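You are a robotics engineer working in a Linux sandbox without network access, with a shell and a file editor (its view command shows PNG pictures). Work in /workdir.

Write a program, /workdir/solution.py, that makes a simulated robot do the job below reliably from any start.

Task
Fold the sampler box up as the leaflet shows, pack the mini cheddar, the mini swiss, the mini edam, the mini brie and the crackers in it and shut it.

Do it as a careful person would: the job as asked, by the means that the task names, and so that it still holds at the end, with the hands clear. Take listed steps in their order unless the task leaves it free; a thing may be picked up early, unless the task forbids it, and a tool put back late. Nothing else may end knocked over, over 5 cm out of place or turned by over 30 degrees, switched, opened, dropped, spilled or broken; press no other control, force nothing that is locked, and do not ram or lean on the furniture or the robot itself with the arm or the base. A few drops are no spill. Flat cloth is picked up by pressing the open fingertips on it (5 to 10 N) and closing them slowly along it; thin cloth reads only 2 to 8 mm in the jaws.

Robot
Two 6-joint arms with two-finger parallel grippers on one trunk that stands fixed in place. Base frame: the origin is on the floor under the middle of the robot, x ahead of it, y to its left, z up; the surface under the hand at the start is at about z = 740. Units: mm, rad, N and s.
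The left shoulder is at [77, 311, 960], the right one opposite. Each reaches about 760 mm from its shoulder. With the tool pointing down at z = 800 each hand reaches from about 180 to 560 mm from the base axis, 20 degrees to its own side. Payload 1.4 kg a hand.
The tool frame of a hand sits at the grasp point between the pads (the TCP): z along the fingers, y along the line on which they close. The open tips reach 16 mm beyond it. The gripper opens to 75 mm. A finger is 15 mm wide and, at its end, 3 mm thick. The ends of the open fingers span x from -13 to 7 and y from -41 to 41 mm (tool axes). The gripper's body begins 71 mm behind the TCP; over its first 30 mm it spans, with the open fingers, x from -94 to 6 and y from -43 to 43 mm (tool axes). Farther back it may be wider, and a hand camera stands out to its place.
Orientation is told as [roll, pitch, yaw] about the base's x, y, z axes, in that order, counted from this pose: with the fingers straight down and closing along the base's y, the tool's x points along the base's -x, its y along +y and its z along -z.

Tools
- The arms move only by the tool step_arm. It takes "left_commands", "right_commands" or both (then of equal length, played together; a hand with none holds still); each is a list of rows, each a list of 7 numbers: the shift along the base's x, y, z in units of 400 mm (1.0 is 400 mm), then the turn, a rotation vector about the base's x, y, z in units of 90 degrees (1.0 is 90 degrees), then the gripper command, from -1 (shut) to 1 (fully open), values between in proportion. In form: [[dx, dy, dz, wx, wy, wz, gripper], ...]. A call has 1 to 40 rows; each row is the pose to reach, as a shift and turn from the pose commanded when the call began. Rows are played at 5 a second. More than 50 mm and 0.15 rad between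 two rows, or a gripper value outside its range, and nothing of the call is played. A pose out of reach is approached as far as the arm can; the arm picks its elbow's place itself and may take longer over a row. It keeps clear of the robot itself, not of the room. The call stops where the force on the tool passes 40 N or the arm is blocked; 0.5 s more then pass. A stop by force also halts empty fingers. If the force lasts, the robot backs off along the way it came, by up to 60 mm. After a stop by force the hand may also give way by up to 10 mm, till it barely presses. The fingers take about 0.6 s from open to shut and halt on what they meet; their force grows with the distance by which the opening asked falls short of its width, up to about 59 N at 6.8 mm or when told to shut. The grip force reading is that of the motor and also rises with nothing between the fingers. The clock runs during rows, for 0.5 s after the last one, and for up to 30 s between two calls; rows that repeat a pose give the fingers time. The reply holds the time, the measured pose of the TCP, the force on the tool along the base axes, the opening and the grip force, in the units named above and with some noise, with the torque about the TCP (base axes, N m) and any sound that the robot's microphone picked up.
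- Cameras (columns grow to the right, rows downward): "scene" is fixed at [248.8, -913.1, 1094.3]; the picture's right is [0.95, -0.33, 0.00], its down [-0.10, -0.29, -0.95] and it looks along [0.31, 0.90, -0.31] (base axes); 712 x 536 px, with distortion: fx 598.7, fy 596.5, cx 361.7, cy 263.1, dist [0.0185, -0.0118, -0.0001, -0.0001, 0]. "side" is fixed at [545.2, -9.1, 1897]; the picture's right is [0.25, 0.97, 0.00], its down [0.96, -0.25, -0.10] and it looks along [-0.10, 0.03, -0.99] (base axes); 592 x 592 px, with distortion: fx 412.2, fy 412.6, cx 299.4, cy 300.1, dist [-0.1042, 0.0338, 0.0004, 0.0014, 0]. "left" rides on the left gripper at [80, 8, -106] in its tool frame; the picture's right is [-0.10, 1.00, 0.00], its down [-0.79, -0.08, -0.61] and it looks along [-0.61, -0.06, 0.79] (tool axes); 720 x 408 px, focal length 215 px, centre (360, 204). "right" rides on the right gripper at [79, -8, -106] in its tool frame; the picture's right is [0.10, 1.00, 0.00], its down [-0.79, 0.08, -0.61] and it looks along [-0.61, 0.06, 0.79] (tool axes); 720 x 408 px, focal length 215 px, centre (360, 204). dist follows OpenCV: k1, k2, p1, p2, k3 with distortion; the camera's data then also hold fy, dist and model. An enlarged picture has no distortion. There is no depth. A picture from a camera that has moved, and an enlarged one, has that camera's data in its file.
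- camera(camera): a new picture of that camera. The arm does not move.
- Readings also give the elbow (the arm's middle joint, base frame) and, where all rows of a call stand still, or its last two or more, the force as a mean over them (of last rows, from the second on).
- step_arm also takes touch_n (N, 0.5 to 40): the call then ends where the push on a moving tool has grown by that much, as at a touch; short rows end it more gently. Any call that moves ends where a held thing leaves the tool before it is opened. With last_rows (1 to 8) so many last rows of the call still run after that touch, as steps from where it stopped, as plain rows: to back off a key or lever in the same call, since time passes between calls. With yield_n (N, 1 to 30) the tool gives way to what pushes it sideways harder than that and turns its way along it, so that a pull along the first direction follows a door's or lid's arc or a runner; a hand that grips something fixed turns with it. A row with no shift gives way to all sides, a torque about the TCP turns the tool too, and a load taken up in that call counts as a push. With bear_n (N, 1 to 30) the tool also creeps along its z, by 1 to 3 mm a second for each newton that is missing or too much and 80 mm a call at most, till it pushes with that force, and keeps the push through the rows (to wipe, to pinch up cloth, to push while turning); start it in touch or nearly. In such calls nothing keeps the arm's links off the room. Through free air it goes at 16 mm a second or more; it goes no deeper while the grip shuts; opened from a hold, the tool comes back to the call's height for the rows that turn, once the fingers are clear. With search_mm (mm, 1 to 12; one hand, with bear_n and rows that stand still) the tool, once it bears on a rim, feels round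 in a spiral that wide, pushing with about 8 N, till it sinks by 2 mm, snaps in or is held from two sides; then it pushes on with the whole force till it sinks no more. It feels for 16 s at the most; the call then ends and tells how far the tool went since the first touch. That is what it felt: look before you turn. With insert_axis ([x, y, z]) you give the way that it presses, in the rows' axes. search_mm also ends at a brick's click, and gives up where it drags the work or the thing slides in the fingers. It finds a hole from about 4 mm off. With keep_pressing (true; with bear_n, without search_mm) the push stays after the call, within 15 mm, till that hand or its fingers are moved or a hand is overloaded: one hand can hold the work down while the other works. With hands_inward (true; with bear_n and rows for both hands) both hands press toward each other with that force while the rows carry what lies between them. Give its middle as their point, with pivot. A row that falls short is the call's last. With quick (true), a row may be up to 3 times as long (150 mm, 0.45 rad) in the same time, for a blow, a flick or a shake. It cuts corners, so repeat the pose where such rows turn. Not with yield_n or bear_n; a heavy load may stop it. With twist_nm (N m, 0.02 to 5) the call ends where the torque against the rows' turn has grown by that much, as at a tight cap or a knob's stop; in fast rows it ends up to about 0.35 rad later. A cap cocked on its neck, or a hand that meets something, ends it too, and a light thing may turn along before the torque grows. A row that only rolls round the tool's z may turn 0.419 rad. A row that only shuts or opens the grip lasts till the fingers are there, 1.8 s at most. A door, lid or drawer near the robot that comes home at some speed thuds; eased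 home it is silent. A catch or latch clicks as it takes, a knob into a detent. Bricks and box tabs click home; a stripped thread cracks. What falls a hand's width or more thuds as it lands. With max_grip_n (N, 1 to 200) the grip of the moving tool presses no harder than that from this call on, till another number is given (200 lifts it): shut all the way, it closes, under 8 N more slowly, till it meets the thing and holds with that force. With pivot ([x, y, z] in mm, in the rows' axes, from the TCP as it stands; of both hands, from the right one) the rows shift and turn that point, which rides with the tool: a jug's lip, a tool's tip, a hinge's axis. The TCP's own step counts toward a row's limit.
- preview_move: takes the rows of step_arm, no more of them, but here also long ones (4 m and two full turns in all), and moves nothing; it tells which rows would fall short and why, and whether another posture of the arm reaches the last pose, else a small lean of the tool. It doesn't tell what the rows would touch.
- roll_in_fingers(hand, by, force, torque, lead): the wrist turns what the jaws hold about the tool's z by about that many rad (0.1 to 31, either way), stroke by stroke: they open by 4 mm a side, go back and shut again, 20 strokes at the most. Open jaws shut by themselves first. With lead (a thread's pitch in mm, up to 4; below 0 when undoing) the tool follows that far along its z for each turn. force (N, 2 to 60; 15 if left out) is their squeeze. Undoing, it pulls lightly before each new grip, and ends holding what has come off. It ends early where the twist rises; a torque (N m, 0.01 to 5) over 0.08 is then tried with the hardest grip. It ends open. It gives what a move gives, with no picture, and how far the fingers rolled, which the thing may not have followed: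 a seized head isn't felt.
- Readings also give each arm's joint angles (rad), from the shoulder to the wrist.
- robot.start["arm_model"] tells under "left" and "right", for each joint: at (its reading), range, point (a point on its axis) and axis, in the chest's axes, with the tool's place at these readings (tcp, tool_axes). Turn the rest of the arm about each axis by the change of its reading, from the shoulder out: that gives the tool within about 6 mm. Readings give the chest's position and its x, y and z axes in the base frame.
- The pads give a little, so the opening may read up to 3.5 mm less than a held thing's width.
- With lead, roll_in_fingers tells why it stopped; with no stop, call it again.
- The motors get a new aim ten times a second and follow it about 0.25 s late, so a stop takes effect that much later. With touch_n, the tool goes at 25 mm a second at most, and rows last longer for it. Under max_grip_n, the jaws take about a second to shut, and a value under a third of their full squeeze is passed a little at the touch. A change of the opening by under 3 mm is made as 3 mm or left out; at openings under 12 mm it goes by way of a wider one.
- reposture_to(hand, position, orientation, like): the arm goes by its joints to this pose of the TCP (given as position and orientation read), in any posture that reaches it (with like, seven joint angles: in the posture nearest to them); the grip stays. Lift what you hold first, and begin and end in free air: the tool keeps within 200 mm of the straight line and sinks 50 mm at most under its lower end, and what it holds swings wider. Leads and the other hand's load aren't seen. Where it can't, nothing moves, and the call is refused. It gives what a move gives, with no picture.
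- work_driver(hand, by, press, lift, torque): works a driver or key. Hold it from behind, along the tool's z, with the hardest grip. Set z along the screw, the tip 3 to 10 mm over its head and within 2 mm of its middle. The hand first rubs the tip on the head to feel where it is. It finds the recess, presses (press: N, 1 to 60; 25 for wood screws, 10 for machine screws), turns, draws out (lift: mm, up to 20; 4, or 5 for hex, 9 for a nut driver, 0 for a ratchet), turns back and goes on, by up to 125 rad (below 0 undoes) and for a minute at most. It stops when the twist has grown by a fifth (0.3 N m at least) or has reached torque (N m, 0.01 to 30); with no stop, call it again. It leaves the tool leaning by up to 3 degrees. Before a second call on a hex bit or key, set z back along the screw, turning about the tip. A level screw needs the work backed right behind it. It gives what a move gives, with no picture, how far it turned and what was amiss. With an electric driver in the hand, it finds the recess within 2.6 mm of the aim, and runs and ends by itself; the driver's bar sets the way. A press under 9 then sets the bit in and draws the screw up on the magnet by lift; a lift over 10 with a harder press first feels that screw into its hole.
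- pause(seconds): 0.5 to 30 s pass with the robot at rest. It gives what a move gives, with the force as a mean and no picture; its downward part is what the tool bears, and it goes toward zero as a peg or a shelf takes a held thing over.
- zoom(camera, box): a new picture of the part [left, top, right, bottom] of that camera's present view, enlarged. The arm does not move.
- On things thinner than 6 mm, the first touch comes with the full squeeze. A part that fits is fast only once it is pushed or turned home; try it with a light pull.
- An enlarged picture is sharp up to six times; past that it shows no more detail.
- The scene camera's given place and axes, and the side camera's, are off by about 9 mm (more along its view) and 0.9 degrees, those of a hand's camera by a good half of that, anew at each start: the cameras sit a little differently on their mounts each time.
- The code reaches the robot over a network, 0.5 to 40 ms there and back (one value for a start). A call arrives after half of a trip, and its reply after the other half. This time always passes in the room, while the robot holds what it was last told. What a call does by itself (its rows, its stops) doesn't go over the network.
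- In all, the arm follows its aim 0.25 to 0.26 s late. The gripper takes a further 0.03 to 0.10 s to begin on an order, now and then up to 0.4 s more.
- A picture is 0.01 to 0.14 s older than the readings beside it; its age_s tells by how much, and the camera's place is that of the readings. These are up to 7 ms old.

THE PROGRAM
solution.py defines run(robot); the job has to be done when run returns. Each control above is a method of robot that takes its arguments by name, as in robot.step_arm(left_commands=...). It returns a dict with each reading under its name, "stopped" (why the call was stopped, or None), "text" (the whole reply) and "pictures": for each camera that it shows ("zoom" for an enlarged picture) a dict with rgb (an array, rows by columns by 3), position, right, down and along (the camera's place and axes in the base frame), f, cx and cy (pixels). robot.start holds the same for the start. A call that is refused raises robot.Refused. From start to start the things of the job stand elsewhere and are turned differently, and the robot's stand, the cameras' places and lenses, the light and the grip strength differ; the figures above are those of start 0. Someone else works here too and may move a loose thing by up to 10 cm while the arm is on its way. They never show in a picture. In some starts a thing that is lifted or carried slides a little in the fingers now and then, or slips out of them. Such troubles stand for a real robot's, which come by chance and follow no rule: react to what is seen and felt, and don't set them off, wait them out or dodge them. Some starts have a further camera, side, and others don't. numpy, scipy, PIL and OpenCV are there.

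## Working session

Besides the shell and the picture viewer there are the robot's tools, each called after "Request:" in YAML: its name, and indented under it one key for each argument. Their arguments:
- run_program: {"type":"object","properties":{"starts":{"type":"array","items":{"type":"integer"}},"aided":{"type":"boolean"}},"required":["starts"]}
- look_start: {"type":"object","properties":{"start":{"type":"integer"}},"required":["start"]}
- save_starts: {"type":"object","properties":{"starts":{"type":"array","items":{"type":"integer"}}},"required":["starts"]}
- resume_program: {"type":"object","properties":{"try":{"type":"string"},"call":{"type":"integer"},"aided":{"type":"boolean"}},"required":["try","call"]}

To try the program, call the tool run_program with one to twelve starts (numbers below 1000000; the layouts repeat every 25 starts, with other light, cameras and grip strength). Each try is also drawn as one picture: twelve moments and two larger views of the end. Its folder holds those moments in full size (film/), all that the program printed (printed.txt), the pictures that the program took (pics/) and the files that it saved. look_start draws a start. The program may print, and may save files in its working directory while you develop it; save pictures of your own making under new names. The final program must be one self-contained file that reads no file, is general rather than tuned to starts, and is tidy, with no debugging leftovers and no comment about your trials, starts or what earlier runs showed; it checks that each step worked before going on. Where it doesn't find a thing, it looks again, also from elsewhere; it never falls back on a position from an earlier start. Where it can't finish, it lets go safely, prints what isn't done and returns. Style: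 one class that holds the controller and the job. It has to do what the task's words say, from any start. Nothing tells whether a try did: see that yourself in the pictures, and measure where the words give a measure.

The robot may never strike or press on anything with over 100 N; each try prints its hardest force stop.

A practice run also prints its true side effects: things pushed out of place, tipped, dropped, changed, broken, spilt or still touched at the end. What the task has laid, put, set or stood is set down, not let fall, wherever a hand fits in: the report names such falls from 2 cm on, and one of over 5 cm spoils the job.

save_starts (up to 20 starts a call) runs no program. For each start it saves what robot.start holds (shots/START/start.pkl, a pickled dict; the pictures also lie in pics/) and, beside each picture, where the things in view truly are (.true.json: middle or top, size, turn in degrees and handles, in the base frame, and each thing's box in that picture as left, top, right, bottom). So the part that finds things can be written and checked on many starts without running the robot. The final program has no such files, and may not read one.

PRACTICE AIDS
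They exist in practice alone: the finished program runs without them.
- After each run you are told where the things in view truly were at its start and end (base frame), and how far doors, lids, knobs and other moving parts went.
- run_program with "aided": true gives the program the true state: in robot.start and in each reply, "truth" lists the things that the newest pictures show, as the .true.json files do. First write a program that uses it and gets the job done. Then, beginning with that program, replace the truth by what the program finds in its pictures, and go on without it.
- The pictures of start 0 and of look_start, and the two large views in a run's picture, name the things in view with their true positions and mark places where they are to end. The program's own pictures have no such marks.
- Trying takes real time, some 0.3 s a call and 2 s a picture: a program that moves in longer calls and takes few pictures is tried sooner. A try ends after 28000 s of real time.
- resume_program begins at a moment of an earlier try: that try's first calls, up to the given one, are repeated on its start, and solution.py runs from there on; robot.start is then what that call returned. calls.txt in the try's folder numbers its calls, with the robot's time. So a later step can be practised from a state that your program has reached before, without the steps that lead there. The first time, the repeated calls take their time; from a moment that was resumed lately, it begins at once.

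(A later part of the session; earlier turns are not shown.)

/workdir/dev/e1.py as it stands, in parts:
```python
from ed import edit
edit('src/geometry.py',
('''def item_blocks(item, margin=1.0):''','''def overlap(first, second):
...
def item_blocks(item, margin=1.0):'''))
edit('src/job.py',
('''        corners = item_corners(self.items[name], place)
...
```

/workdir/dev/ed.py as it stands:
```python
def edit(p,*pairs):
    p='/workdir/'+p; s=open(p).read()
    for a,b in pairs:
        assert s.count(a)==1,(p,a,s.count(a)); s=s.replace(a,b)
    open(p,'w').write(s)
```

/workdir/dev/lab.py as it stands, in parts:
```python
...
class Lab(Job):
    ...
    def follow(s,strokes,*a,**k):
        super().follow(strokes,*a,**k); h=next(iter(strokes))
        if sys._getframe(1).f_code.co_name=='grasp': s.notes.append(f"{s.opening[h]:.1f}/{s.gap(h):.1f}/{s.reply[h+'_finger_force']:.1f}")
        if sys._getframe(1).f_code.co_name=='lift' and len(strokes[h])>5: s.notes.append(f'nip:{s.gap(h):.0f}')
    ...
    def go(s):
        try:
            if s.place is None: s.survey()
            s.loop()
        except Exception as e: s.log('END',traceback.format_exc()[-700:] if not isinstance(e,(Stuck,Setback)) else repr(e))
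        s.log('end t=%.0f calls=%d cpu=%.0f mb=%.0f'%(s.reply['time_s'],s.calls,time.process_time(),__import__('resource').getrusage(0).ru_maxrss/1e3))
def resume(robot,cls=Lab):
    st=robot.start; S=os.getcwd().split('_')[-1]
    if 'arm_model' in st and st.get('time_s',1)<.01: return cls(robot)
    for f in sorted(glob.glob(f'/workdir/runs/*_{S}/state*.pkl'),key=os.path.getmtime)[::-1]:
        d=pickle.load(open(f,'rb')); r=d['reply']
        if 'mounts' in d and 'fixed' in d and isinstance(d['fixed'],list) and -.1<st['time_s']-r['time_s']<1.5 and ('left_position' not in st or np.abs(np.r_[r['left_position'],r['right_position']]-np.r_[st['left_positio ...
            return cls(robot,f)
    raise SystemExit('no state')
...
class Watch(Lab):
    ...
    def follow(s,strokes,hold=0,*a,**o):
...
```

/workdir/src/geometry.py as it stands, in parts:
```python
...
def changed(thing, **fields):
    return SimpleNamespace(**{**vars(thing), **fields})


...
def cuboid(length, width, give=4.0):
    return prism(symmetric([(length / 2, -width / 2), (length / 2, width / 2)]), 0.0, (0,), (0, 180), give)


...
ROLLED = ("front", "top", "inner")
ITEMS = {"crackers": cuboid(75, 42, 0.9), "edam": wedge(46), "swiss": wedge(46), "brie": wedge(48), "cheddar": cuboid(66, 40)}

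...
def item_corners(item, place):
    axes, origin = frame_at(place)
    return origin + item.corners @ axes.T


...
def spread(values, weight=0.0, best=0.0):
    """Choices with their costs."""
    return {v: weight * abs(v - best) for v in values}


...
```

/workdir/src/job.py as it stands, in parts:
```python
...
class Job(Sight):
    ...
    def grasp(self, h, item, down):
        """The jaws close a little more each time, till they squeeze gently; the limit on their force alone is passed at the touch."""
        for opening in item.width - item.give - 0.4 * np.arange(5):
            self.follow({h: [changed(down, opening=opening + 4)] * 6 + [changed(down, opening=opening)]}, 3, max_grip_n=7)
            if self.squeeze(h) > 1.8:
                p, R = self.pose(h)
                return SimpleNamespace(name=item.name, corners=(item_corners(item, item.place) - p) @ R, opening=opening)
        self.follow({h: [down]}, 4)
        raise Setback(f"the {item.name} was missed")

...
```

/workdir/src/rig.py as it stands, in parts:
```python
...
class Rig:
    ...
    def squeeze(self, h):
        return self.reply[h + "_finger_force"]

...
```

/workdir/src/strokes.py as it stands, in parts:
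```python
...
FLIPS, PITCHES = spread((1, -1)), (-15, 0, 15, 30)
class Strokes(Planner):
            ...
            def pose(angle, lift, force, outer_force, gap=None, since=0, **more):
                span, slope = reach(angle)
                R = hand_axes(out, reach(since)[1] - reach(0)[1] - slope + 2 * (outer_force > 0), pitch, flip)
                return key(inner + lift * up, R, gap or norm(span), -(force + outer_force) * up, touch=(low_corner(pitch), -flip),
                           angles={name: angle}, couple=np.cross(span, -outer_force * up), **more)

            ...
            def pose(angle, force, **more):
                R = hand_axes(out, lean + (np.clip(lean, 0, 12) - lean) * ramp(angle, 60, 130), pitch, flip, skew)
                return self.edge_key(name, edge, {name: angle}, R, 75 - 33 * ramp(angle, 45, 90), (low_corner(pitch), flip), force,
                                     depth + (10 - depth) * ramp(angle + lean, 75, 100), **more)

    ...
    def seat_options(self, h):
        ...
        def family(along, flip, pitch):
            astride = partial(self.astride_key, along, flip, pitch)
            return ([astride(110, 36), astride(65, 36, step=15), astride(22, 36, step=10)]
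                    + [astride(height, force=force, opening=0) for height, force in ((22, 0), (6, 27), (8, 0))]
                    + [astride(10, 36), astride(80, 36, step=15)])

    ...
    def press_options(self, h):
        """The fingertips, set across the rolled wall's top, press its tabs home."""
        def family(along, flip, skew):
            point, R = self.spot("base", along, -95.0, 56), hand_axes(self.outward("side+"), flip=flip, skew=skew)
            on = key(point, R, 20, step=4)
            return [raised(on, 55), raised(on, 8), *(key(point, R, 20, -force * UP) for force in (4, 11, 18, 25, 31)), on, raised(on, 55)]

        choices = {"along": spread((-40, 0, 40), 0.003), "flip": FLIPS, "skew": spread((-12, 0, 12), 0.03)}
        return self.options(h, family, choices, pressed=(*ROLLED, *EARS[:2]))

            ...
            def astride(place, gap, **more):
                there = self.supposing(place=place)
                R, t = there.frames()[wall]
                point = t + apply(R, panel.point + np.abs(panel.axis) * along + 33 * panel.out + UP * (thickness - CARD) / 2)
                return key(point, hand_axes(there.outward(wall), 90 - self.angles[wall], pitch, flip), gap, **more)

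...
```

```bash
cd /workdir/dev; python - <<'E'
from ed import edit
edit('src/job.py',('''        """The jaws close a little more each time, till they squeeze gently; the limit on their force alone is passed at the touch."""
        for opening in item.width - item.give - 0.4 * np.arange(5):
            self.follow({h: [changed(down, opening=opening + 4)] * 6 + [changed(down, opening=opening)]}, 3, max_grip_n=7)
            if self.squeeze(h) > 1.8:
                p, R = self.pose(h)
                return SimpleNamespace(name=item.name, corners=(item_corners(item, item.place) - p) @ R, opening=opening)
        self.follow({h: [down]}, 4)
''','''        """The jaws close slowly to little less than the item's width, since a limit on their force alone is passed at the touch."""
        for opening in item.width - item.give - 0.3 * np.arange(4):
            for _ in range(2):
                self.follow({h: [changed(down, opening=opening)]}, 2, max_grip_n=2)
            if self.squeeze(h) > 2:
                p, R = self.pose(h)
                return SimpleNamespace(name=item.name, corners=(item_corners(item, item.place) - p) @ R, opening=opening)
            self.follow({h: [down]}, 4)
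'''))
edit('src/geometry.py',('cuboid(75, 42, 0.9)','cuboid(75, 42, 2.3)'))
edit('src/strokes.py',('''[astride(height, force=force, opening=0) for height, force in ((22, 0), (6, 27), (8, 0))]''',
'''[astride(22, opening=0), astride(6, force=27, opening=0, step=1.2), astride(8, opening=0)]'''),
('''        choices = {"along": spread((-40, 0, 40), 0.003), "flip": FLIPS, "skew": spread((-12, 0, 12), 0.03)}''',
'''        choices = {"along": {-40: 0.0, 0: 0.4, 40: 0.0}, "flip": FLIPS, "skew": spread((-12, 0, 12), 0.03)}'''))
E
grep -n "def key" -A12 ../src/geometry.py; grep -n "def spread" -A5 ../src/geometry.py
cat > /workdir/solution.py <<'E'
import sys; sys.path.insert(0,'/workdir/dev')
from lab import *
def run(robot):
    resume(robot).go()
E
(time python dry.py 3) 2>&1 | tail -12; df -h /workdir | tail -1; du -sh /workdir/runs
```

```text
397:def key(tip, R, gap, push=0.0, step=6.0, touch=(0, 0), angles=None, couple=0.0, opening=None):
398-    """A pose on a stroke: the spot touch (tool x, finger -1, 0 or 1) of the fingertips is at tip and pushes."""
399-    offset, push = vec(touch[0], touch[1] * gap / 2, TIP), push * np.ones(3)
400-    wrench = np.concatenate(np.broadcast_arrays(push, np.cross(apply(R, offset), push) + couple), -1)
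401-    return SimpleNamespace(tip=tip, R=R, offset=offset, push=wrench, gap=gap, opening=gap if opening is None else opening,
402-                           step=step, angles=angles or {})
403-
404-
405:def key_row(k, i):
406-    """One key, or several, out of a batch."""
407-    def row(value):
408-        return value if np.ndim(value) < 2 else value[i, 0] if np.ndim(i) == 0 and value.shape[1] == 1 else value[i]
409-
410-    fields = {name: row(value) for name, value in vars(k).items() if name not in ("R", "angles")}
411-    return SimpleNamespace(**fields, R=k.R[i] if k.R.ndim > 2 else k.R, angles={name: row(a) for name, a in k.angles.items()})
412-
413-
414-def raised(k, height, shift=0.0, step=18.0):
415-    return changed(k, tip=k.tip + height * UP + shift, step=step)
416-
417-
435:def spread(values, weight=0.0, best=0.0):
436-    """Choices with their costs."""
437-    return {v: weight * abs(v - best) for v in values}
438-
439-
440-def merit(margin):
3 58s 37 l f [move swiss 2.7] [move cheddar 5.0] → l f → f f → f f [move brie 2.8] → l → r c r p l f l f l f r f → p [move edam 3.2] p [pack swiss 0.7] [pack brie 0.7] p s

real	0m58.614s
user	0m57.123s
sys	0m1.648s
/dev/vda        252G   21G   61G  26% /
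19G	/workdir/runs
```

Request:
run_program:
  starts: [250,251,252,254,255,256,257,258,259,260]
  aided: true

```text
start 250: the program ran to its end; ended at 2743 s after 2866 calls; force stops 0; side effects: none; picture: runs/104_start250/film.png
truly, at the start (base frame, mm): sampler box middle [439.0, -1.0, 741.0], turned 148.0 degrees; mini cheddar middle [345.0, 285.0, 751.0], turned -123.0 degrees; sampler box inside top [438.0, -2.0, 743.0], turned 148.0 degrees; mini swiss middle [327.0, -412.0, 751.0], turned -27.0 degrees; mini edam middle [714.0, 122.0, 751.0], turned -161.0 degrees; mini brie middle [581.0, 319.0, 751.0], turned -156.0 degrees; crackers middle [579.0, -403.0, 751.0], turned -84.0 degrees; sampler box right front ear middle [401.0, 172.0, 741.0], turned to -0.0 degrees (shut 90.0, open 0.0); sampler box right side middle [334.0, 64.0, 741.0], turned to 0.0 degrees (shut 90.0, open 0.0); sampler box front wall middle [507.0, 108.0, 741.0], turned to -0.0 degrees (shut 90.0, open 0.0); sampler box back wall middle [372.0, -110.0, 741.0], turned to -0.0 degrees (shut 90.0, open 0.0); sampler box lid middle [308.0, -215.0, 741.0], turned to 0.0 degrees (shut 90.0, open 0.0); sampler box wall top middle [522.0, 134.0, 741.0], turned to -0.0 degrees (shut 90.0, open 0.0); sampler box right lid wing middle [209.0, -159.0, 741.0], turned to 0.0 degrees (shut 90.0, open 0.0); sampler box right back ear middle [268.0, -45.0, 741.0], turned to 0.0 degrees (shut 90.0, open 0.0); sampler box inner wall middle [538.0, 159.0, 741.0], turned to -0.0 degrees (shut 90.0, open 0.0)
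truly, at the end (base frame, mm): sampler box middle [383.0, 17.0, 741.0], turned 180.0 degrees; mini cheddar middle [392.0, 14.0, 754.0], turned 0.0 degrees; sampler box inside top [383.0, 15.0, 743.0], turned 180.0 degrees; mini swiss middle [424.0, 61.0, 754.0], turned 0.0 degrees; mini edam middle [342.0, 68.0, 754.0], turned 177.0 degrees; mini brie middle [422.0, -32.0, 754.0], turned 0.0 degrees; crackers middle [341.0, -31.0, 754.0], turned 0.0 degrees; sampler box lid flap middle [381.0, -309.0, 872.0], turned to 55.9 degrees (shut 90.0, open 0.0); sampler box right lid wing middle [289.0, -212.0, 829.0], turned to 88.0 degrees (shut 90.0, open 0.0); sampler box lid middle [382.0, -219.0, 808.0], turned to -1.8 degrees (shut 90.0, open 0.0); sampler box left lid wing middle [471.0, -213.0, 829.0], turned to 96.6 degrees (shut 90.0, open 0.0); sampler box wall top middle [384.0, 115.0, 795.0], turned to 80.4 degrees (shut 90.0, open 0.0); sampler box front wall middle [384.0, 119.0, 768.0], turned to 89.6 degrees (shut 90.0, open 0.0); sampler box inner wall middle [384.0, 111.0, 770.0], turned to 98.7 degrees (shut 90.0, open 0.0); sampler box right back ear middle [315.0, -84.0, 769.0], turned to 84.8 degrees (shut 90.0, open 0.0); sampler box back wall middle [382.0, -108.0, 754.0], turned to 27.7 degrees (shut 90.0, open 0.0)
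truly, parts that move: sampler box right front ear turns from 90 (shut) to 0 (open) degrees: -0 at the start, -77.1 to 166.9 on the way, 89.6 at the end; sampler box right side turns from 90 (shut) to 0 (open) degrees: 0 at the start, 0 to 160.7 on the way, 88.7 at the end; sampler box front wall turns from 90 (shut) to 0 (open) degrees: -0 at the start, -0.1 to 90.6 on the way, 89.6 at the end; sampler box back wall turns from 90 (shut) to 0 (open) degrees: -0 at the start, -0.5 to 31.3 on the way, 27.7 at the end; sampler box lid turns from 90 (shut) to 0 (open) degrees: 0 at the start, -1.8 to 13.8 on the way, -1.8 at the end; sampler box wall top turns from 90 (shut) to 0 (open) degrees: -0 at the start, -0.8 to 97.3 on the way, 80.4 at the end; sampler box right lid wing turns from 90 (shut) to 0 (open) degrees: 0 at the start, 0 to 172 on the way, 88 at the end; sampler box right back ear turns from 90 (shut) to 0 (open) degrees: 0 at the start, -77 to 170.8 on the way, 84.8 at the end

start 251: the program ran to its end; ended at 1761 s after 2301 calls; force stops 0; side effects: none; picture: runs/104_start251/film.png
truly, at the start (base frame, mm): sampler box middle [494.0, 104.0, 741.0], turned 171.0 degrees; mini cheddar middle [467.0, 421.0, 751.0], turned -42.0 degrees; sampler box inside top [494.0, 102.0, 743.0], turned 171.0 degrees; mini swiss middle [376.0, -403.0, 751.0], turned -103.0 degrees; mini edam middle [569.0, 448.0, 751.0], turned -120.0 degrees; mini brie middle [684.0, 353.0, 751.0], turned -113.0 degrees; crackers middle [493.0, -392.0, 751.0], turned 117.0 degrees; sampler box right side middle [372.0, 123.0, 741.0], turned to 0.0 degrees (shut 90.0, open 0.0); sampler box right front ear middle [392.0, 249.0, 741.0], turned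 to -0.0 degrees (shut 90.0, open 0.0); sampler box lid flap middle [436.0, -261.0, 741.0], turned to 0.0 degrees (shut 90.0, open 0.0); sampler box right back ear middle [352.0, -3.0, 741.0], turned to 0.0 degrees (shut 90.0, open 0.0); sampler box front wall middle [514.0, 231.0, 741.0], turned to -0.0 degrees (shut 90.0, open 0.0); sampler box wall top middle [518.0, 260.0, 741.0], turned to -0.0 degrees (shut 90.0, open 0.0); sampler box inner wall middle [523.0, 289.0, 741.0], turned to 0.0 degrees (shut 90.0, open 0.0); sampler box back wall middle [474.0, -23.0, 741.0], turned to -0.0 degrees (shut 90.0, open 0.0); sampler box lid middle [455.0, -144.0, 741.0], turned to 0.0 degrees (shut 90.0, open 0.0)
truly, at the end (base frame, mm): sampler box middle [421.0, 16.0, 741.0], turned 169.0 degrees; mini cheddar middle [432.0, 14.0, 754.0], turned -11.0 degrees; sampler box inside top [421.0, 14.0, 743.0], turned 169.0 degrees; mini swiss middle [449.0, -44.0, 754.0], turned -11.0 degrees; mini edam middle [383.0, 74.0, 754.0], turned 170.0 degrees; mini brie middle [467.0, 54.0, 754.0], turned -12.0 degrees; crackers middle [371.0, -29.0, 754.0], turned -9.0 degrees; sampler box right front ear middle [374.0, 125.0, 768.0], turned to 89.6 degrees (shut 90.0, open 0.0); sampler box wall top middle [441.0, 112.0, 795.0], turned to 79.9 degrees (shut 90.0, open 0.0); sampler box front wall middle [441.0, 115.0, 768.0], turned to 89.6 degrees (shut 90.0, open 0.0); sampler box inner wall middle [440.0, 109.0, 770.0], turned to 99.2 degrees (shut 90.0, open 0.0); sampler box lid flap middle [439.0, 105.0, 766.0], turned to 88.6 degrees (shut 90.0, open 0.0); sampler box right back ear middle [336.0, -68.0, 768.0], turned to 89.8 degrees (shut 90.0, open 0.0); sampler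 box back wall middle [402.0, -84.0, 768.0], turned to 90.3 degrees (shut 90.0, open 0.0); sampler box right side middle [327.0, 34.0, 768.0], turned to 89.4 degrees (shut 90.0, open 0.0); sampler box right lid wing middle [330.0, 32.0, 770.0], turned to 88.1 degrees (shut 90.0, open 0.0)
truly, parts that move: sampler box right side turns from 90 (shut) to 0 (open) degrees: 0 at the start, 0 to 151.8 on the way, 89.4 at the end; sampler box right front ear turns from 90 (shut) to 0 (open) degrees: -0 at the start, -43.7 to 172 on the way, 89.6 at the end; sampler box lid flap turns from 90 (shut) to 0 (open) degrees: 0 at the start, 0 to 115.9 on the way, 88.6 at the end; sampler box right back ear turns from 90 (shut) to 0 (open) degrees: 0 at the start, -43.7 to 172 on the way, 89.8 at the end; sampler box front wall turns from 90 (shut) to 0 (open) degrees: -0 at the start, -0.3 to 91.3 on the way, 89.6 at the end; sampler box wall top turns from 90 (shut) to 0 (open) degrees: -0 at the start, -0 to 105.5 on the way, 79.9 at the end; sampler box inner wall turns from 90 (shut) to 0 (open) degrees: 0 at the start, 0 to 109.3 on the way, 99.2 at the end; sampler box back wall turns from 90 (shut) to 0 (open) degrees: -0 at the start, -0.2 to 90.5 on the way, 90.3 at the end

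start 252: the program ran to its end; ended at 2394 s after 2884 calls; force stops 0; side effects: none; picture: runs/104_start252/film.png
truly, at the start (base frame, mm): sampler box middle [425.0, 175.0, 741.0], turned 171.0 degrees; mini cheddar middle [343.0, 463.0, 751.0], turned -178.0 degrees; sampler box inside top [425.0, 174.0, 743.0], turned 171.0 degrees; mini swiss middle [614.0, -177.0, 751.0], turned -42.0 degrees; mini edam middle [471.0, 564.0, 751.0], turned -122.0 degrees; mini brie middle [695.0, 445.0, 751.0], turned -143.0 degrees; crackers middle [382.0, -305.0, 751.0], turned 34.0 degrees; sampler box right front ear middle [324.0, 321.0, 741.0], turned to -0.0 degrees (shut 90.0, open 0.0); sampler box right side middle [303.0, 195.0, 741.0], turned to 0.0 degrees (shut 90.0, open 0.0); sampler box front wall middle [446.0, 302.0, 741.0], turned to -0.0 degrees (shut 90.0, open 0.0); sampler box lid flap middle [365.0, -190.0, 741.0], turned to 0.0 degrees (shut 90.0, open 0.0); sampler box wall top middle [450.0, 331.0, 741.0], turned to -0.0 degrees (shut 90.0, open 0.0); sampler box inner wall middle [455.0, 360.0, 741.0], turned to -0.0 degrees (shut 90.0, open 0.0); sampler box right back ear middle [283.0, 69.0, 741.0], turned to 0.0 degrees (shut 90.0, open 0.0); sampler box left front ear middle [567.0, 281.0, 741.0], turned to -0.0 degrees (shut 90.0, open 0.0); sampler box back wall middle [404.0, 49.0, 741.0], turned to -0.0 degrees (shut 90.0, open 0.0)
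truly, at the end (base frame, mm): sampler box middle [390.0, 20.0, 741.0], turned -180.0 degrees; mini cheddar middle [343.0, 463.0, 751.0], turned -178.0 degrees; sampler box inside top [390.0, 18.0, 743.0], turned -180.0 degrees; mini swiss middle [434.0, 69.0, 754.0], turned -1.0 degrees; mini edam middle [345.0, 66.0, 754.0], turned 180.0 degrees; mini brie middle [318.0, 339.0, 751.0], turned -98.0 degrees; crackers middle [348.0, -32.0, 754.0], turned -179.0 degrees; sampler box lid flap middle [391.0, -298.0, 883.0], turned to 57.1 degrees (shut 90.0, open 0.0); sampler box right lid wing middle [299.0, -205.0, 835.0], turned to 92.3 degrees (shut 90.0, open 0.0); sampler box lid middle [391.0, -212.0, 815.0], turned to -1.3 degrees (shut 90.0, open 0.0); sampler box left lid wing middle [481.0, -205.0, 835.0], turned to 93.8 degrees (shut 90.0, open 0.0); sampler box wall top middle [390.0, 119.0, 795.0], turned to 81.1 degrees (shut 90.0, open 0.0); sampler box right front ear middle [323.0, 118.0, 768.0], turned to 89.6 degrees (shut 90.0, open 0.0); sampler box front wall middle [390.0, 122.0, 768.0], turned to 89.5 degrees (shut 90.0, open 0.0); sampler box inner wall middle [390.0, 115.0, 769.0], turned to 98.1 degrees (shut 90.0, open 0.0); sampler box right back ear middle [323.0, -80.0, 768.0], turned to 86.2 degrees (shut 90.0, open 0.0)
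truly, parts that move: sampler box right front ear turns from 90 (shut) to 0 (open) degrees: -0 at the start, -48 to 172 on the way, 89.6 at the end; sampler box right side turns from 90 (shut) to 0 (open) degrees: 0 at the start, 0 to 153.8 on the way, 90.1 at the end; sampler box front wall turns from 90 (shut) to 0 (open) degrees: -0 at the start, -0.5 to 90.5 on the way, 89.5 at the end; sampler box lid flap turns from 90 (shut) to 0 (open) degrees: 0 at the start, 0 to 104.3 on the way, 57.1 at the end; sampler box wall top turns from 90 (shut) to 0 (open) degrees: -0 at the start, -2.3 to 98 on the way, 81.1 at the end; sampler box inner wall turns from 90 (shut) to 0 (open) degrees: -0 at the start, -0 to 110.2 on the way, 98.1 at the end; sampler box right back ear turns from 90 (shut) to 0 (open) degrees: 0 at the start, -55.2 to 170.8 on the way, 86.2 at the end; sampler box left front ear turns from 90 (shut) to 0 (open) degrees: -0 at the start, -75.5 to 172 on the way, 89.6 at the end

start 254: the program ran to its end; ended at 1939 s after 2445 calls; force stops 0; side effects: none; picture: runs/104_start254/film.png
truly, at the start (base frame, mm): sampler box middle [392.0, 36.0, 741.0], turned 165.0 degrees; mini cheddar middle [291.0, 276.0, 751.0], turned 15.0 degrees; sampler box inside top [392.0, 35.0, 743.0], turned 165.0 degrees; mini swiss middle [380.0, -432.0, 751.0], turned 154.0 degrees; mini edam middle [574.0, 333.0, 751.0], turned -131.0 degrees; mini brie middle [375.0, 422.0, 751.0], turned -151.0 degrees; crackers middle [360.0, -566.0, 751.0], turned 76.0 degrees; sampler box right front ear middle [306.0, 191.0, 741.0], turned to -0.0 degrees (shut 90.0, open 0.0); sampler box right side middle [273.0, 68.0, 741.0], turned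 to 0.0 degrees (shut 90.0, open 0.0); sampler box front wall middle [425.0, 160.0, 741.0], turned to -0.0 degrees (shut 90.0, open 0.0); sampler box lid flap middle [297.0, -321.0, 741.0], turned to 0.0 degrees (shut 90.0, open 0.0); sampler box wall top middle [432.0, 189.0, 741.0], turned to -0.0 degrees (shut 90.0, open 0.0); sampler box inner wall middle [440.0, 217.0, 741.0], turned to -0.0 degrees (shut 90.0, open 0.0); sampler box right back ear middle [240.0, -56.0, 741.0], turned to 0.0 degrees (shut 90.0, open 0.0); sampler box back wall middle [359.0, -88.0, 741.0], turned to -0.0 degrees (shut 90.0, open 0.0); sampler box left front ear middle [543.0, 128.0, 741.0], turned to -0.0 degrees (shut 90.0, open 0.0)
truly, at the end (base frame, mm): sampler box middle [399.0, 24.0, 741.0], turned -179.0 degrees; mini cheddar middle [412.0, 20.0, 754.0], turned 1.0 degrees; sampler box inside top [399.0, 22.0, 743.0], turned -179.0 degrees; mini swiss middle [437.0, 68.0, 754.0], turned 0.0 degrees; mini edam middle [355.0, 71.0, 754.0], turned 180.0 degrees; mini brie middle [440.0, -27.0, 754.0], turned 1.0 degrees; crackers middle [357.0, -28.0, 754.0], turned -178.0 degrees; sampler box lid flap middle [403.0, -297.0, 881.0], turned to 54.8 degrees (shut 90.0, open 0.0); sampler box right lid wing middle [309.0, -203.0, 834.0], turned to 87.9 degrees (shut 90.0, open 0.0); sampler box lid middle [402.0, -209.0, 813.0], turned to -1.3 degrees (shut 90.0, open 0.0); sampler box left lid wing middle [494.0, -201.0, 834.0], turned to 89.2 degrees (shut 90.0, open 0.0); sampler box wall top middle [398.0, 122.0, 795.0], turned to 78.5 degrees (shut 90.0, open 0.0); sampler box right front ear middle [330.0, 121.0, 769.0], turned to 89.6 degrees (shut 90.0, open 0.0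); sampler box front wall middle [398.0, 126.0, 768.0], turned to 89.6 degrees (shut 90.0, open 0.0); sampler box inner wall middle [398.0, 118.0, 770.0], turned to 100.6 degrees (shut 90.0, open 0.0); sampler box right back ear middle [332.0, -77.0, 769.0], turned to 86.0 degrees (shut 90.0, open 0.0)
truly, parts that move: sampler box right front ear turns from 90 (shut) to 0 (open) degrees: -0 at the start, -50.8 to 172 on the way, 89.6 at the end; sampler box right side turns from 90 (shut) to 0 (open) degrees: 0 at the start, 0 to 154.2 on the way, 88.7 at the end; sampler box front wall turns from 90 (shut) to 0 (open) degrees: -0 at the start, -0.1 to 92 on the way, 89.6 at the end; sampler box lid flap turns from 90 (shut) to 0 (open) degrees: 0 at the start, 0 to 101.2 on the way, 54.8 at the end; sampler box wall top turns from 90 (shut) to 0 (open) degrees: -0 at the start, -0.2 to 99.8 on the way, 78.5 at the end; sampler box inner wall turns from 90 (shut) to 0 (open) degrees: -0 at the start, -0 to 109.6 on the way, 100.6 at the end; sampler box right back ear turns from 90 (shut) to 0 (open) degrees: 0 at the start, -56.1 to 171.5 on the way, 86 at the end; sampler box back wall turns from 90 (shut) to 0 (open) degrees: -0 at the start, -0.3 to 60.1 on the way, 29.5 at the end

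start 255: the program ran to its end; ended at 2791 s after 3214 calls; force stops 0; side effects: none; picture: runs/104_start255/film.png
truly, at the start (base frame, mm): sampler box middle [438.0, 58.0, 741.0], turned -171.0 degrees; mini cheddar middle [356.0, 334.0, 751.0], turned 90.0 degrees; sampler box inside top [438.0, 57.0, 743.0], turned -171.0 degrees; mini swiss middle [460.0, -445.0, 751.0], turned 161.0 degrees; mini edam middle [405.0, 482.0, 751.0], turned 4.0 degrees; mini brie middle [543.0, 371.0, 751.0], turned 10.0 degrees; crackers middle [657.0, -446.0, 751.0], turned -143.0 degrees; sampler box right back ear middle [336.0, -87.0, 741.0], turned to 0.0 degrees (shut 90.0, open 0.0); sampler box right side middle [316.0, 39.0, 741.0], turned to 0.0 degrees (shut 90.0, open 0.0); sampler box right lid wing middle [366.0, -211.0, 741.0], turned to 0.0 degrees (shut 90.0, open 0.0); sampler box back wall middle [458.0, -68.0, 741.0], turned to -0.0 degrees (shut 90.0, open 0.0); sampler box right front ear middle [297.0, 165.0, 741.0], turned to -0.0 degrees (shut 90.0, open 0.0); sampler box lid middle [477.0, -190.0, 741.0], turned to 0.0 degrees (shut 90.0, open 0.0); sampler box front wall middle [418.0, 185.0, 741.0], turned to -0.0 degrees (shut 90.0, open 0.0); sampler box left back ear middle [579.0, -49.0, 741.0], turned to 0.0 degrees (shut 90.0, open 0.0); sampler box wall top middle [414.0, 215.0, 741.0], turned to -0.0 degrees (shut 90.0, open 0.0)
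truly, at the end (base frame, mm): sampler box middle [404.0, 26.0, 741.0], turned -178.0 degrees; mini cheddar middle [412.0, 25.0, 754.0], turned 3.0 degrees; sampler box inside top [404.0, 25.0, 743.0], turned -178.0 degrees; mini swiss middle [358.0, 68.0, 754.0], turned -179.0 degrees; mini edam middle [439.0, 71.0, 754.0], turned 2.0 degrees; mini brie middle [448.0, -26.0, 754.0], turned 4.0 degrees; crackers middle [362.0, -26.0, 754.0], turned -178.0 degrees; sampler box wall top middle [400.0, 125.0, 795.0], turned to 79.7 degrees (shut 90.0, open 0.0); sampler box right front ear middle [333.0, 123.0, 768.0], turned to 89.6 degrees (shut 90.0, open 0.0); sampler box front wall middle [400.0, 128.0, 768.0], turned to 89.6 degrees (shut 90.0, open 0.0); sampler box inner wall middle [401.0, 121.0, 770.0], turned to 99.4 degrees (shut 90.0, open 0.0); sampler box lid flap middle [401.0, 117.0, 766.0], turned to 87.3 degrees (shut 90.0, open 0.0); sampler box right back ear middle [339.0, -74.0, 768.0], turned to 90.1 degrees (shut 90.0, open 0.0); sampler box back wall middle [407.0, -76.0, 768.0], turned to 89.2 degrees (shut 90.0, open 0.0); sampler box left back ear middle [474.0, -70.0, 768.0], turned to 89.6 degrees (shut 90.0, open 0.0)
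truly, parts that move: sampler box right back ear turns from 90 (shut) to 0 (open) degrees: 0 at the start, -69 to 172 on the way, 90.1 at the end; sampler box right side turns from 90 (shut) to 0 (open) degrees: 0 at the start, 0 to 158.2 on the way, 89.5 at the end; sampler box right lid wing turns from 90 (shut) to 0 (open) degrees: 0 at the start, 0 to 172 on the way, 96.2 at the end; sampler box back wall turns from 90 (shut) to 0 (open) degrees: -0 at the start, -0.6 to 90.5 on the way, 89.2 at the end; sampler box right front ear turns from 90 (shut) to 0 (open) degrees: -0 at the start, -69 to 172 on the way, 89.6 at the end; sampler box lid turns from 90 (shut) to 0 (open) degrees: 0 at the start, -1.4 to 92.8 on the way, 92.8 at the end; sampler box front wall turns from 90 (shut) to 0 (open) degrees: -0 at the start, -0.1 to 92.2 on the way, 89.6 at the end; sampler box left back ear turns from 90 (shut) to 0 (open) degrees: 0 at the start, -56.3 to 172 on the way, 89.6 at the end

start 256: the program ran to its end; ended at 1928 s after 2557 calls; force stops 1, the hardest at 40 N; side effects: none; picture: runs/104_start256/film.png
truly, at the start (base frame, mm): sampler box middle [442.0, 147.0, 741.0], turned 154.0 degrees; mini cheddar middle [364.0, 462.0, 751.0], turned 111.0 degrees; sampler box inside top [441.0, 145.0, 743.0], turned 154.0 degrees; mini swiss middle [462.0, -409.0, 751.0], turned -56.0 degrees; mini edam middle [635.0, 354.0, 751.0], turned -84.0 degrees; mini brie middle [582.0, 525.0, 751.0], turned 88.0 degrees; crackers middle [637.0, -452.0, 751.0], turned -138.0 degrees; sampler box right lid wing middle [230.0, -34.0, 741.0], turned to 0.0 degrees (shut 90.0, open 0.0); sampler box lid middle [334.0, -80.0, 741.0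], turned to 0.0 degrees (shut 90.0, open 0.0); sampler box right back ear middle [276.0, 85.0, 741.0], turned to 0.0 degrees (shut 90.0, open 0.0); sampler box back wall middle [387.0, 31.0, 741.0], turned to -0.0 degrees (shut 90.0, open 0.0); sampler box lid flap middle [282.0, -186.0, 741.0], turned to 0.0 degrees (shut 90.0, open 0.0); sampler box right side middle [331.0, 200.0, 741.0], turned to 0.0 degrees (shut 90.0, open 0.0); sampler box right front ear middle [386.0, 315.0, 741.0], turned to -0.0 degrees (shut 90.0, open 0.0); sampler box left lid wing middle [434.0, -132.0, 741.0], turned to 0.0 degrees (shut 90.0, open 0.0); sampler box front wall middle [498.0, 263.0, 741.0], turned to -0.0 degrees (shut 90.0, open 0.0)
truly, at the end (base frame, mm): sampler box middle [403.0, 21.0, 741.0], turned 180.0 degrees; mini cheddar middle [414.0, 21.0, 754.0], turned -1.0 degrees; sampler box inside top [403.0, 19.0, 743.0], turned 180.0 degrees; mini swiss middle [442.0, -31.0, 754.0], turned -1.0 degrees; mini edam middle [361.0, 69.0, 754.0], turned 179.0 degrees; mini brie middle [441.0, 70.0, 754.0], turned -1.0 degrees; crackers middle [362.0, -33.0, 754.0], turned -178.0 degrees; sampler box wall top middle [404.0, 119.0, 795.0], turned to 80.4 degrees (shut 90.0, open 0.0); sampler box right front ear middle [337.0, 120.0, 768.0], turned to 89.6 degrees (shut 90.0, open 0.0); sampler box front wall middle [404.0, 123.0, 768.0], turned to 89.6 degrees (shut 90.0, open 0.0); sampler box inner wall middle [404.0, 115.0, 770.0], turned to 98.7 degrees (shut 90.0, open 0.0); sampler box lid flap middle [404.0, 112.0, 766.0], turned to 87.9 degrees (shut 90.0, open 0.0); sampler box right back ear middle [335.0, -77.0, 768.0], turned to 89.6 degrees (shut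 90.0, open 0.0); sampler box back wall middle [403.0, -81.0, 768.0], turned to 89.7 degrees (shut 90.0, open 0.0); sampler box left back ear middle [470.0, -78.0, 768.0], turned to 89.6 degrees (shut 90.0, open 0.0); sampler box right side middle [307.0, 22.0, 768.0], turned to 89.5 degrees (shut 90.0, open 0.0)
truly, parts that move: sampler box right lid wing turns from 90 (shut) to 0 (open) degrees: 0 at the start, 0 to 172 on the way, 94.7 at the end; sampler box lid turns from 90 (shut) to 0 (open) degrees: 0 at the start, -1.8 to 92.3 on the way, 92.3 at the end; sampler box right back ear turns from 90 (shut) to 0 (open) degrees: 0 at the start, -63.7 to 167.4 on the way, 89.6 at the end; sampler box back wall turns from 90 (shut) to 0 (open) degrees: -0 at the start, -1.2 to 90.5 on the way, 89.7 at the end; sampler box lid flap turns from 90 (shut) to 0 (open) degrees: 0 at the start, 0 to 107.8 on the way, 87.9 at the end; sampler box right side turns from 90 (shut) to 0 (open) degrees: 0 at the start, 0 to 157.2 on the way, 89.5 at the end; sampler box right front ear turns from 90 (shut) to 0 (open) degrees: -0 at the start, -63.8 to 172 on the way, 89.6 at the end; sampler box left lid wing turns from 90 (shut) to 0 (open) degrees: 0 at the start, 0 to 172 on the way, 99.6 at the end

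start 257: the program ran to its end; ended at 1952 s after 2361 calls; force stops 0; side effects: none; picture: runs/104_start257/film.png
truly, at the start (base frame, mm): sampler box middle [474.0, 11.0, 741.0], turned 174.0 degrees; mini cheddar middle [610.0, 429.0, 751.0], turned -100.0 degrees; sampler box inside top [474.0, 9.0, 743.0], turned 174.0 degrees; mini swiss middle [479.0, -457.0, 751.0], turned 2.0 degrees; mini edam middle [393.0, 354.0, 751.0], turned 70.0 degrees; mini brie middle [656.0, 258.0, 751.0], turned -13.0 degrees; crackers middle [312.0, -428.0, 751.0], turned -160.0 degrees; sampler box right back ear middle [338.0, -103.0, 741.0], turned to 0.0 degrees (shut 90.0, open 0.0); sampler box right lid wing middle [334.0, -230.0, 741.0], turned to 0.0 degrees (shut 90.0, open 0.0); sampler box back wall middle [460.0, -117.0, 741.0], turned to -0.0 degrees (shut 90.0, open 0.0); sampler box right side middle [352.0, 24.0, 741.0], turned to 0.0 degrees (shut 90.0, open 0.0); sampler box lid middle [447.0, -239.0, 741.0], turned to 0.0 degrees (shut 90.0, open 0.0); sampler box lid flap middle [434.0, -357.0, 741.0], turned to 0.0 degrees (shut 90.0, open 0.0); sampler box left back ear middle [583.0, -129.0, 741.0], turned to 0.0 degrees (shut 90.0, open 0.0); sampler box left lid wing middle [559.0, -255.0, 741.0], turned to 0.0 degrees (shut 90.0, open 0.0); sampler box right front ear middle [365.0, 151.0, 741.0], turned to -0.0 degrees (shut 90.0, open 0.0)
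truly, at the end (base frame, mm): sampler box middle [397.0, 22.0, 741.0], turned -180.0 degrees; mini cheddar middle [407.0, 19.0, 754.0], turned -179.0 degrees; sampler box inside top [397.0, 20.0, 743.0], turned -180.0 degrees; mini swiss middle [436.0, 69.0, 754.0], turned -2.0 degrees; mini edam middle [357.0, 66.0, 754.0], turned -179.0 degrees; mini brie middle [438.0, -31.0, 754.0], turned 0.0 degrees; crackers middle [357.0, -30.0, 754.0], turned -178.0 degrees; sampler box lid flap middle [398.0, -296.0, 884.0], turned to 56.5 degrees (shut 90.0, open 0.0); sampler box right lid wing middle [304.0, -203.0, 835.0], turned to 86.9 degrees (shut 90.0, open 0.0); sampler box lid middle [398.0, -210.0, 815.0], turned to -1.2 degrees (shut 90.0, open 0.0); sampler box left lid wing middle [488.0, -202.0, 835.0], turned to 95.4 degrees (shut 90.0, open 0.0); sampler box wall top middle [397.0, 120.0, 795.0], turned to 80.5 degrees (shut 90.0, open 0.0); sampler box right front ear middle [329.0, 120.0, 768.0], turned to 89.6 degrees (shut 90.0, open 0.0); sampler box front wall middle [397.0, 124.0, 768.0], turned to 89.5 degrees (shut 90.0, open 0.0); sampler box inner wall middle [397.0, 117.0, 770.0], turned to 98.6 degrees (shut 90.0, open 0.0); sampler box right back ear middle [330.0, -77.0, 768.0], turned to 88.5 degrees (shut 90.0, open 0.0)
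truly, parts that move: sampler box right back ear turns from 90 (shut) to 0 (open) degrees: 0 at the start, -75.4 to 172 on the way, 88.5 at the end; sampler box right lid wing turns from 90 (shut) to 0 (open) degrees: 0 at the start, 0 to 172 on the way, 86.9 at the end; sampler box back wall turns from 90 (shut) to 0 (open) degrees: -0 at the start, -0.3 to 52.6 on the way, 30.4 at the end; sampler box right side turns from 90 (shut) to 0 (open) degrees: 0 at the start, 0 to 160.4 on the way, 89.8 at the end; sampler box lid turns from 90 (shut) to 0 (open) degrees: 0 at the start, -1.7 to 13.4 on the way, -1.2 at the end; sampler box lid flap turns from 90 (shut) to 0 (open) degrees: 0 at the start, 0 to 102.7 on the way, 56.5 at the end; sampler box left back ear turns from 90 (shut) to 0 (open) degrees: 0 at the start, -48.2 to 172 on the way, 87.5 at the end; sampler box left lid wing turns from 90 (shut) to 0 (open) degrees: 0 at the start, 0 to 172 on the way, 95.4 at the end

start 258: the program ran to its end; ended at 1768 s after 2386 calls; force stops 0; side effects: none; picture: runs/104_start258/film.png
truly, at the start (base frame, mm): sampler box middle [376.0, 71.0, 741.0], turned 155.0 degrees; mini cheddar middle [320.0, 360.0, 751.0], turned 96.0 degrees; sampler box inside top [375.0, 70.0, 743.0], turned 155.0 degrees; mini swiss middle [484.0, -437.0, 751.0], turned 38.0 degrees; mini edam middle [554.0, 335.0, 751.0], turned -91.0 degrees; mini brie middle [475.0, 460.0, 751.0], turned 157.0 degrees; crackers middle [380.0, -440.0, 751.0], turned -18.0 degrees; sampler box lid flap middle [222.0, -265.0, 741.0], turned to 0.0 degrees (shut 90.0, open 0.0); sampler box left lid wing middle [373.0, -208.0, 741.0], turned to 0.0 degrees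 (shut 90.0, open 0.0); sampler box right front ear middle [317.0, 238.0, 741.0], turned to -0.0 degrees (shut 90.0, open 0.0); sampler box lid middle [271.0, -157.0, 741.0], turned to 0.0 degrees (shut 90.0, open 0.0); sampler box inner wall middle [454.0, 242.0, 741.0], turned to -0.0 degrees (shut 90.0, open 0.0); sampler box right lid wing middle [167.0, -114.0, 741.0], turned to 0.0 degrees (shut 90.0, open 0.0); sampler box wall top middle [442.0, 215.0, 741.0], turned to -0.0 degrees (shut 90.0, open 0.0); sampler box front wall middle [429.0, 188.0, 741.0], turned to -0.0 degrees (shut 90.0, open 0.0); sampler box right side middle [264.0, 122.0, 741.0], turned to 0.0 degrees (shut 90.0, open 0.0)
truly, at the end (base frame, mm): sampler box middle [416.0, 87.0, 741.0], turned -178.0 degrees; mini cheddar middle [424.0, 81.0, 754.0], turned -179.0 degrees; sampler box inside top [416.0, 86.0, 743.0], turned -178.0 degrees; mini swiss middle [452.0, 130.0, 754.0], turned 1.0 degrees; mini edam middle [367.0, 134.0, 754.0], turned 178.0 degrees; mini brie middle [455.0, 35.0, 754.0], turned 0.0 degrees; crackers middle [372.0, 28.0, 754.0], turned -1.0 degrees; sampler box wall top middle [412.0, 186.0, 795.0], turned to 80.1 degrees (shut 90.0, open 0.0); sampler box right front ear middle [345.0, 183.0, 768.0], turned to 89.6 degrees (shut 90.0, open 0.0); sampler box front wall middle [412.0, 189.0, 768.0], turned to 89.6 degrees (shut 90.0, open 0.0); sampler box inner wall middle [412.0, 182.0, 770.0], turned to 99.0 degrees (shut 90.0, open 0.0); sampler box lid flap middle [413.0, 178.0, 766.0], turned to 86.7 degrees (shut 90.0, open 0.0); sampler box right side middle [319.0, 84.0, 768.0], turned to 89.5 degrees (shut 90.0, open 0.0); sampler box right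 lid wing middle [326.0, 81.0, 770.0], turned to 96.9 degrees (shut 90.0, open 0.0); sampler box lid middle [416.0, 81.0, 791.0], turned to 93.3 degrees (shut 90.0, open 0.0); sampler box left lid wing middle [504.0, 87.0, 770.0], turned to 100.0 degrees (shut 90.0, open 0.0)
truly, parts that move: sampler box lid flap turns from 90 (shut) to 0 (open) degrees: 0 at the start, 0 to 112.8 on the way, 86.7 at the end; sampler box left lid wing turns from 90 (shut) to 0 (open) degrees: 0 at the start, 0 to 172 on the way, 100 at the end; sampler box right front ear turns from 90 (shut) to 0 (open) degrees: -0 at the start, -75.4 to 166.7 on the way, 89.6 at the end; sampler box lid turns from 90 (shut) to 0 (open) degrees: 0 at the start, -1.8 to 93.3 on the way, 93.3 at the end; sampler box inner wall turns from 90 (shut) to 0 (open) degrees: -0 at the start, -0 to 108.8 on the way, 99 at the end; sampler box right lid wing turns from 90 (shut) to 0 (open) degrees: 0 at the start, 0 to 172 on the way, 96.9 at the end; sampler box wall top turns from 90 (shut) to 0 (open) degrees: -0 at the start, -0 to 103.7 on the way, 80.1 at the end; sampler box front wall turns from 90 (shut) to 0 (open) degrees: -0 at the start, -0.6 to 90.5 on the way, 89.6 at the end

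start 259: the program ran to its end; ended at 1909 s after 2426 calls; force stops 0; side effects: none; picture: runs/104_start259/film.png
truly, at the start (base frame, mm): sampler box middle [490.0, 57.0, 741.0], turned -171.0 degrees; mini cheddar middle [504.0, 468.0, 751.0], turned -63.0 degrees; sampler box inside top [490.0, 56.0, 743.0], turned -171.0 degrees; mini swiss middle [416.0, -429.0, 751.0], turned 102.0 degrees; mini edam middle [402.0, 340.0, 751.0], turned 66.0 degrees; mini brie middle [787.0, 362.0, 751.0], turned 114.0 degrees; crackers middle [608.0, -464.0, 751.0], turned -58.0 degrees; sampler box right lid wing middle [419.0, -212.0, 741.0], turned to 0.0 degrees (shut 90.0, open 0.0); sampler box lid flap middle [548.0, -308.0, 741.0], turned to 0.0 degrees (shut 90.0, open 0.0); sampler box inner wall middle [461.0, 243.0, 741.0], turned to 0.0 degrees (shut 90.0, open 0.0); sampler box right front ear middle [349.0, 164.0, 741.0], turned to -0.0 degrees (shut 90.0, open 0.0); sampler box wall top middle [465.0, 214.0, 741.0], turned to -0.0 degrees (shut 90.0, open 0.0); sampler box lid middle [530.0, -191.0, 741.0], turned to 0.0 degrees (shut 90.0, open 0.0); sampler box front wall middle [470.0, 184.0, 741.0], turned to -0.0 degrees (shut 90.0, open 0.0); sampler box right back ear middle [389.0, -88.0, 741.0], turned to 0.0 degrees (shut 90.0, open 0.0)
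truly, at the end (base frame, mm): sampler box middle [408.0, 21.0, 741.0], turned 179.0 degrees; mini cheddar middle [416.0, 20.0, 754.0], turned 179.0 degrees; sampler box inside top [408.0, 19.0, 743.0], turned 179.0 degrees; mini swiss middle [445.0, 66.0, 754.0], turned -2.0 degrees; mini edam middle [365.0, 69.0, 754.0], turned 178.0 degrees; mini brie middle [449.0, -32.0, 754.0], turned -1.0 degrees; crackers middle [367.0, -32.0, 754.0], turned 0.0 degrees; sampler box right front ear middle [342.0, 120.0, 768.0], turned to 89.6 degrees (shut 90.0, open 0.0); sampler box wall top middle [409.0, 119.0, 795.0], turned to 81.5 degrees (shut 90.0, open 0.0); sampler box front wall middle [409.0, 123.0, 768.0], turned to 89.6 degrees (shut 90.0, open 0.0); sampler box inner wall middle [409.0, 116.0, 769.0], turned to 98.9 degrees (shut 90.0, open 0.0); sampler box lid flap middle [409.0, 112.0, 766.0], turned to 85.6 degrees (shut 90.0, open 0.0); sampler box right back ear middle [339.0, -77.0, 768.0], turned to 89.5 degrees (shut 90.0, open 0.0); sampler box back wall middle [406.0, -81.0, 768.0], turned to 88.9 degrees (shut 90.0, open 0.0); sampler box left back ear middle [474.0, -79.0, 768.0], turned to 89.5 degrees (shut 90.0, open 0.0); sampler box right side middle [311.0, 22.0, 768.0], turned to 89.5 degrees (shut 90.0, open 0.0)
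truly, parts that move: sampler box right lid wing turns from 90 (shut) to 0 (open) degrees: 0 at the start, 0 to 170.9 on the way, 89.3 at the end; sampler box lid flap turns from 90 (shut) to 0 (open) degrees: 0 at the start, 0 to 102.8 on the way, 85.6 at the end; sampler box inner wall turns from 90 (shut) to 0 (open) degrees: 0 at the start, 0 to 109.6 on the way, 98.9 at the end; sampler box right front ear turns from 90 (shut) to 0 (open) degrees: -0 at the start, -46.1 to 169.4 on the way, 89.6 at the end; sampler box wall top turns from 90 (shut) to 0 (open) degrees: -0 at the start, -0 to 104.7 on the way, 81.5 at the end; sampler box lid turns from 90 (shut) to 0 (open) degrees: 0 at the start, -1.8 to 93 on the way, 93 at the end; sampler box front wall turns from 90 (shut) to 0 (open) degrees: -0 at the start, -1 to 92.1 on the way, 89.6 at the end; sampler box right back ear turns from 90 (shut) to 0 (open) degrees: 0 at the start, -46.1 to 169.9 on the way, 89.5 at the end

start 260: the program ran to its end; ended at 1957 s after 2502 calls; force stops 0; side effects: none; picture: runs/104_start260/film.png
truly, at the start (base frame, mm): sampler box middle [407.0, 151.0, 741.0], turned -179.0 degrees; mini cheddar middle [258.0, 438.0, 751.0], turned -162.0 degrees; sampler box inside top [407.0, 149.0, 743.0], turned -179.0 degrees; mini swiss middle [310.0, -410.0, 751.0], turned 152.0 degrees; mini edam middle [385.0, 451.0, 751.0], turned -35.0 degrees; mini brie middle [502.0, 436.0, 751.0], turned -45.0 degrees; crackers middle [522.0, -398.0, 751.0], turned 86.0 degrees; sampler box lid flap middle [413.0, -219.0, 741.0], turned to 0.0 degrees (shut 90.0, open 0.0); sampler box right front ear middle [281.0, 276.0, 741.0], turned to -0.0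 degrees (shut 90.0, open 0.0); sampler box inner wall middle [403.0, 339.0, 741.0], turned to 0.0 degrees (shut 90.0, open 0.0); sampler box wall top middle [404.0, 309.0, 741.0], turned to -0.0 degrees (shut 90.0, open 0.0); sampler box lid middle [411.0, -100.0, 741.0], turned to 0.0 degrees (shut 90.0, open 0.0); sampler box right lid wing middle [298.0, -106.0, 741.0], turned to 0.0 degrees (shut 90.0, open 0.0); sampler box front wall middle [404.0, 279.0, 741.0], turned to -0.0 degrees (shut 90.0, open 0.0); sampler box left lid wing middle [524.0, -102.0, 741.0], turned to 0.0 degrees (shut 90.0, open 0.0)
truly, at the end (base frame, mm): sampler box middle [398.0, 22.0, 741.0], turned -179.0 degrees; mini cheddar middle [407.0, 20.0, 754.0], turned -179.0 degrees; sampler box inside top [398.0, 20.0, 743.0], turned -179.0 degrees; mini swiss middle [436.0, 65.0, 754.0], turned 3.0 degrees; mini edam middle [359.0, 67.0, 754.0], turned 180.0 degrees; mini brie middle [441.0, -30.0, 754.0], turned 0.0 degrees; crackers middle [355.0, -31.0, 754.0], turned 1.0 degrees; sampler box wall top middle [397.0, 120.0, 795.0], turned to 82.3 degrees (shut 90.0, open 0.0); sampler box right front ear middle [330.0, 120.0, 768.0], turned to 89.6 degrees (shut 90.0, open 0.0); sampler box front wall middle [397.0, 124.0, 768.0], turned to 89.5 degrees (shut 90.0, open 0.0); sampler box inner wall middle [397.0, 117.0, 769.0], turned to 96.9 degrees (shut 90.0, open 0.0); sampler box lid flap middle [397.0, 112.0, 766.0], turned to 85.6 degrees (shut 90.0, open 0.0); sampler box right back ear middle [332.0, -77.0, 768.0], turned to 89.8 degrees (shut 90.0, open 0.0); sampler box back wall middle [399.0, -81.0, 768.0], turned to 87.8 degrees (shut 90.0, open 0.0); sampler box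 left back ear middle [466.0, -76.0, 768.0], turned to 89.6 degrees (shut 90.0, open 0.0)
truly, parts that move: sampler box lid flap turns from 90 (shut) to 0 (open) degrees: 0 at the start, 0 to 101.9 on the way, 85.6 at the end; sampler box right front ear turns from 90 (shut) to 0 (open) degrees: -0 at the start, -55.8 to 167.9 on the way, 89.6 at the end; sampler box inner wall turns from 90 (shut) to 0 (open) degrees: 0 at the start, -0.1 to 99.7 on the way, 96.9 at the end; sampler box wall top turns from 90 (shut) to 0 (open) degrees: -0 at the start, -0.5 to 103.4 on the way, 82.3 at the end; sampler box lid turns from 90 (shut) to 0 (open) degrees: 0 at the start, -2.2 to 94.2 on the way, 94.2 at the end; sampler box right lid wing turns from 90 (shut) to 0 (open) degrees: 0 at the start, 0 to 172 on the way, 94.6 at the end; sampler box front wall turns from 90 (shut) to 0 (open) degrees: -0 at the start, -0.2 to 91.5 on the way, 89.5 at the end; sampler box left lid wing turns from 90 (shut) to 0 (open) degrees: 0 at the start, 0 to 172 on the way, 91.8 at the end
```

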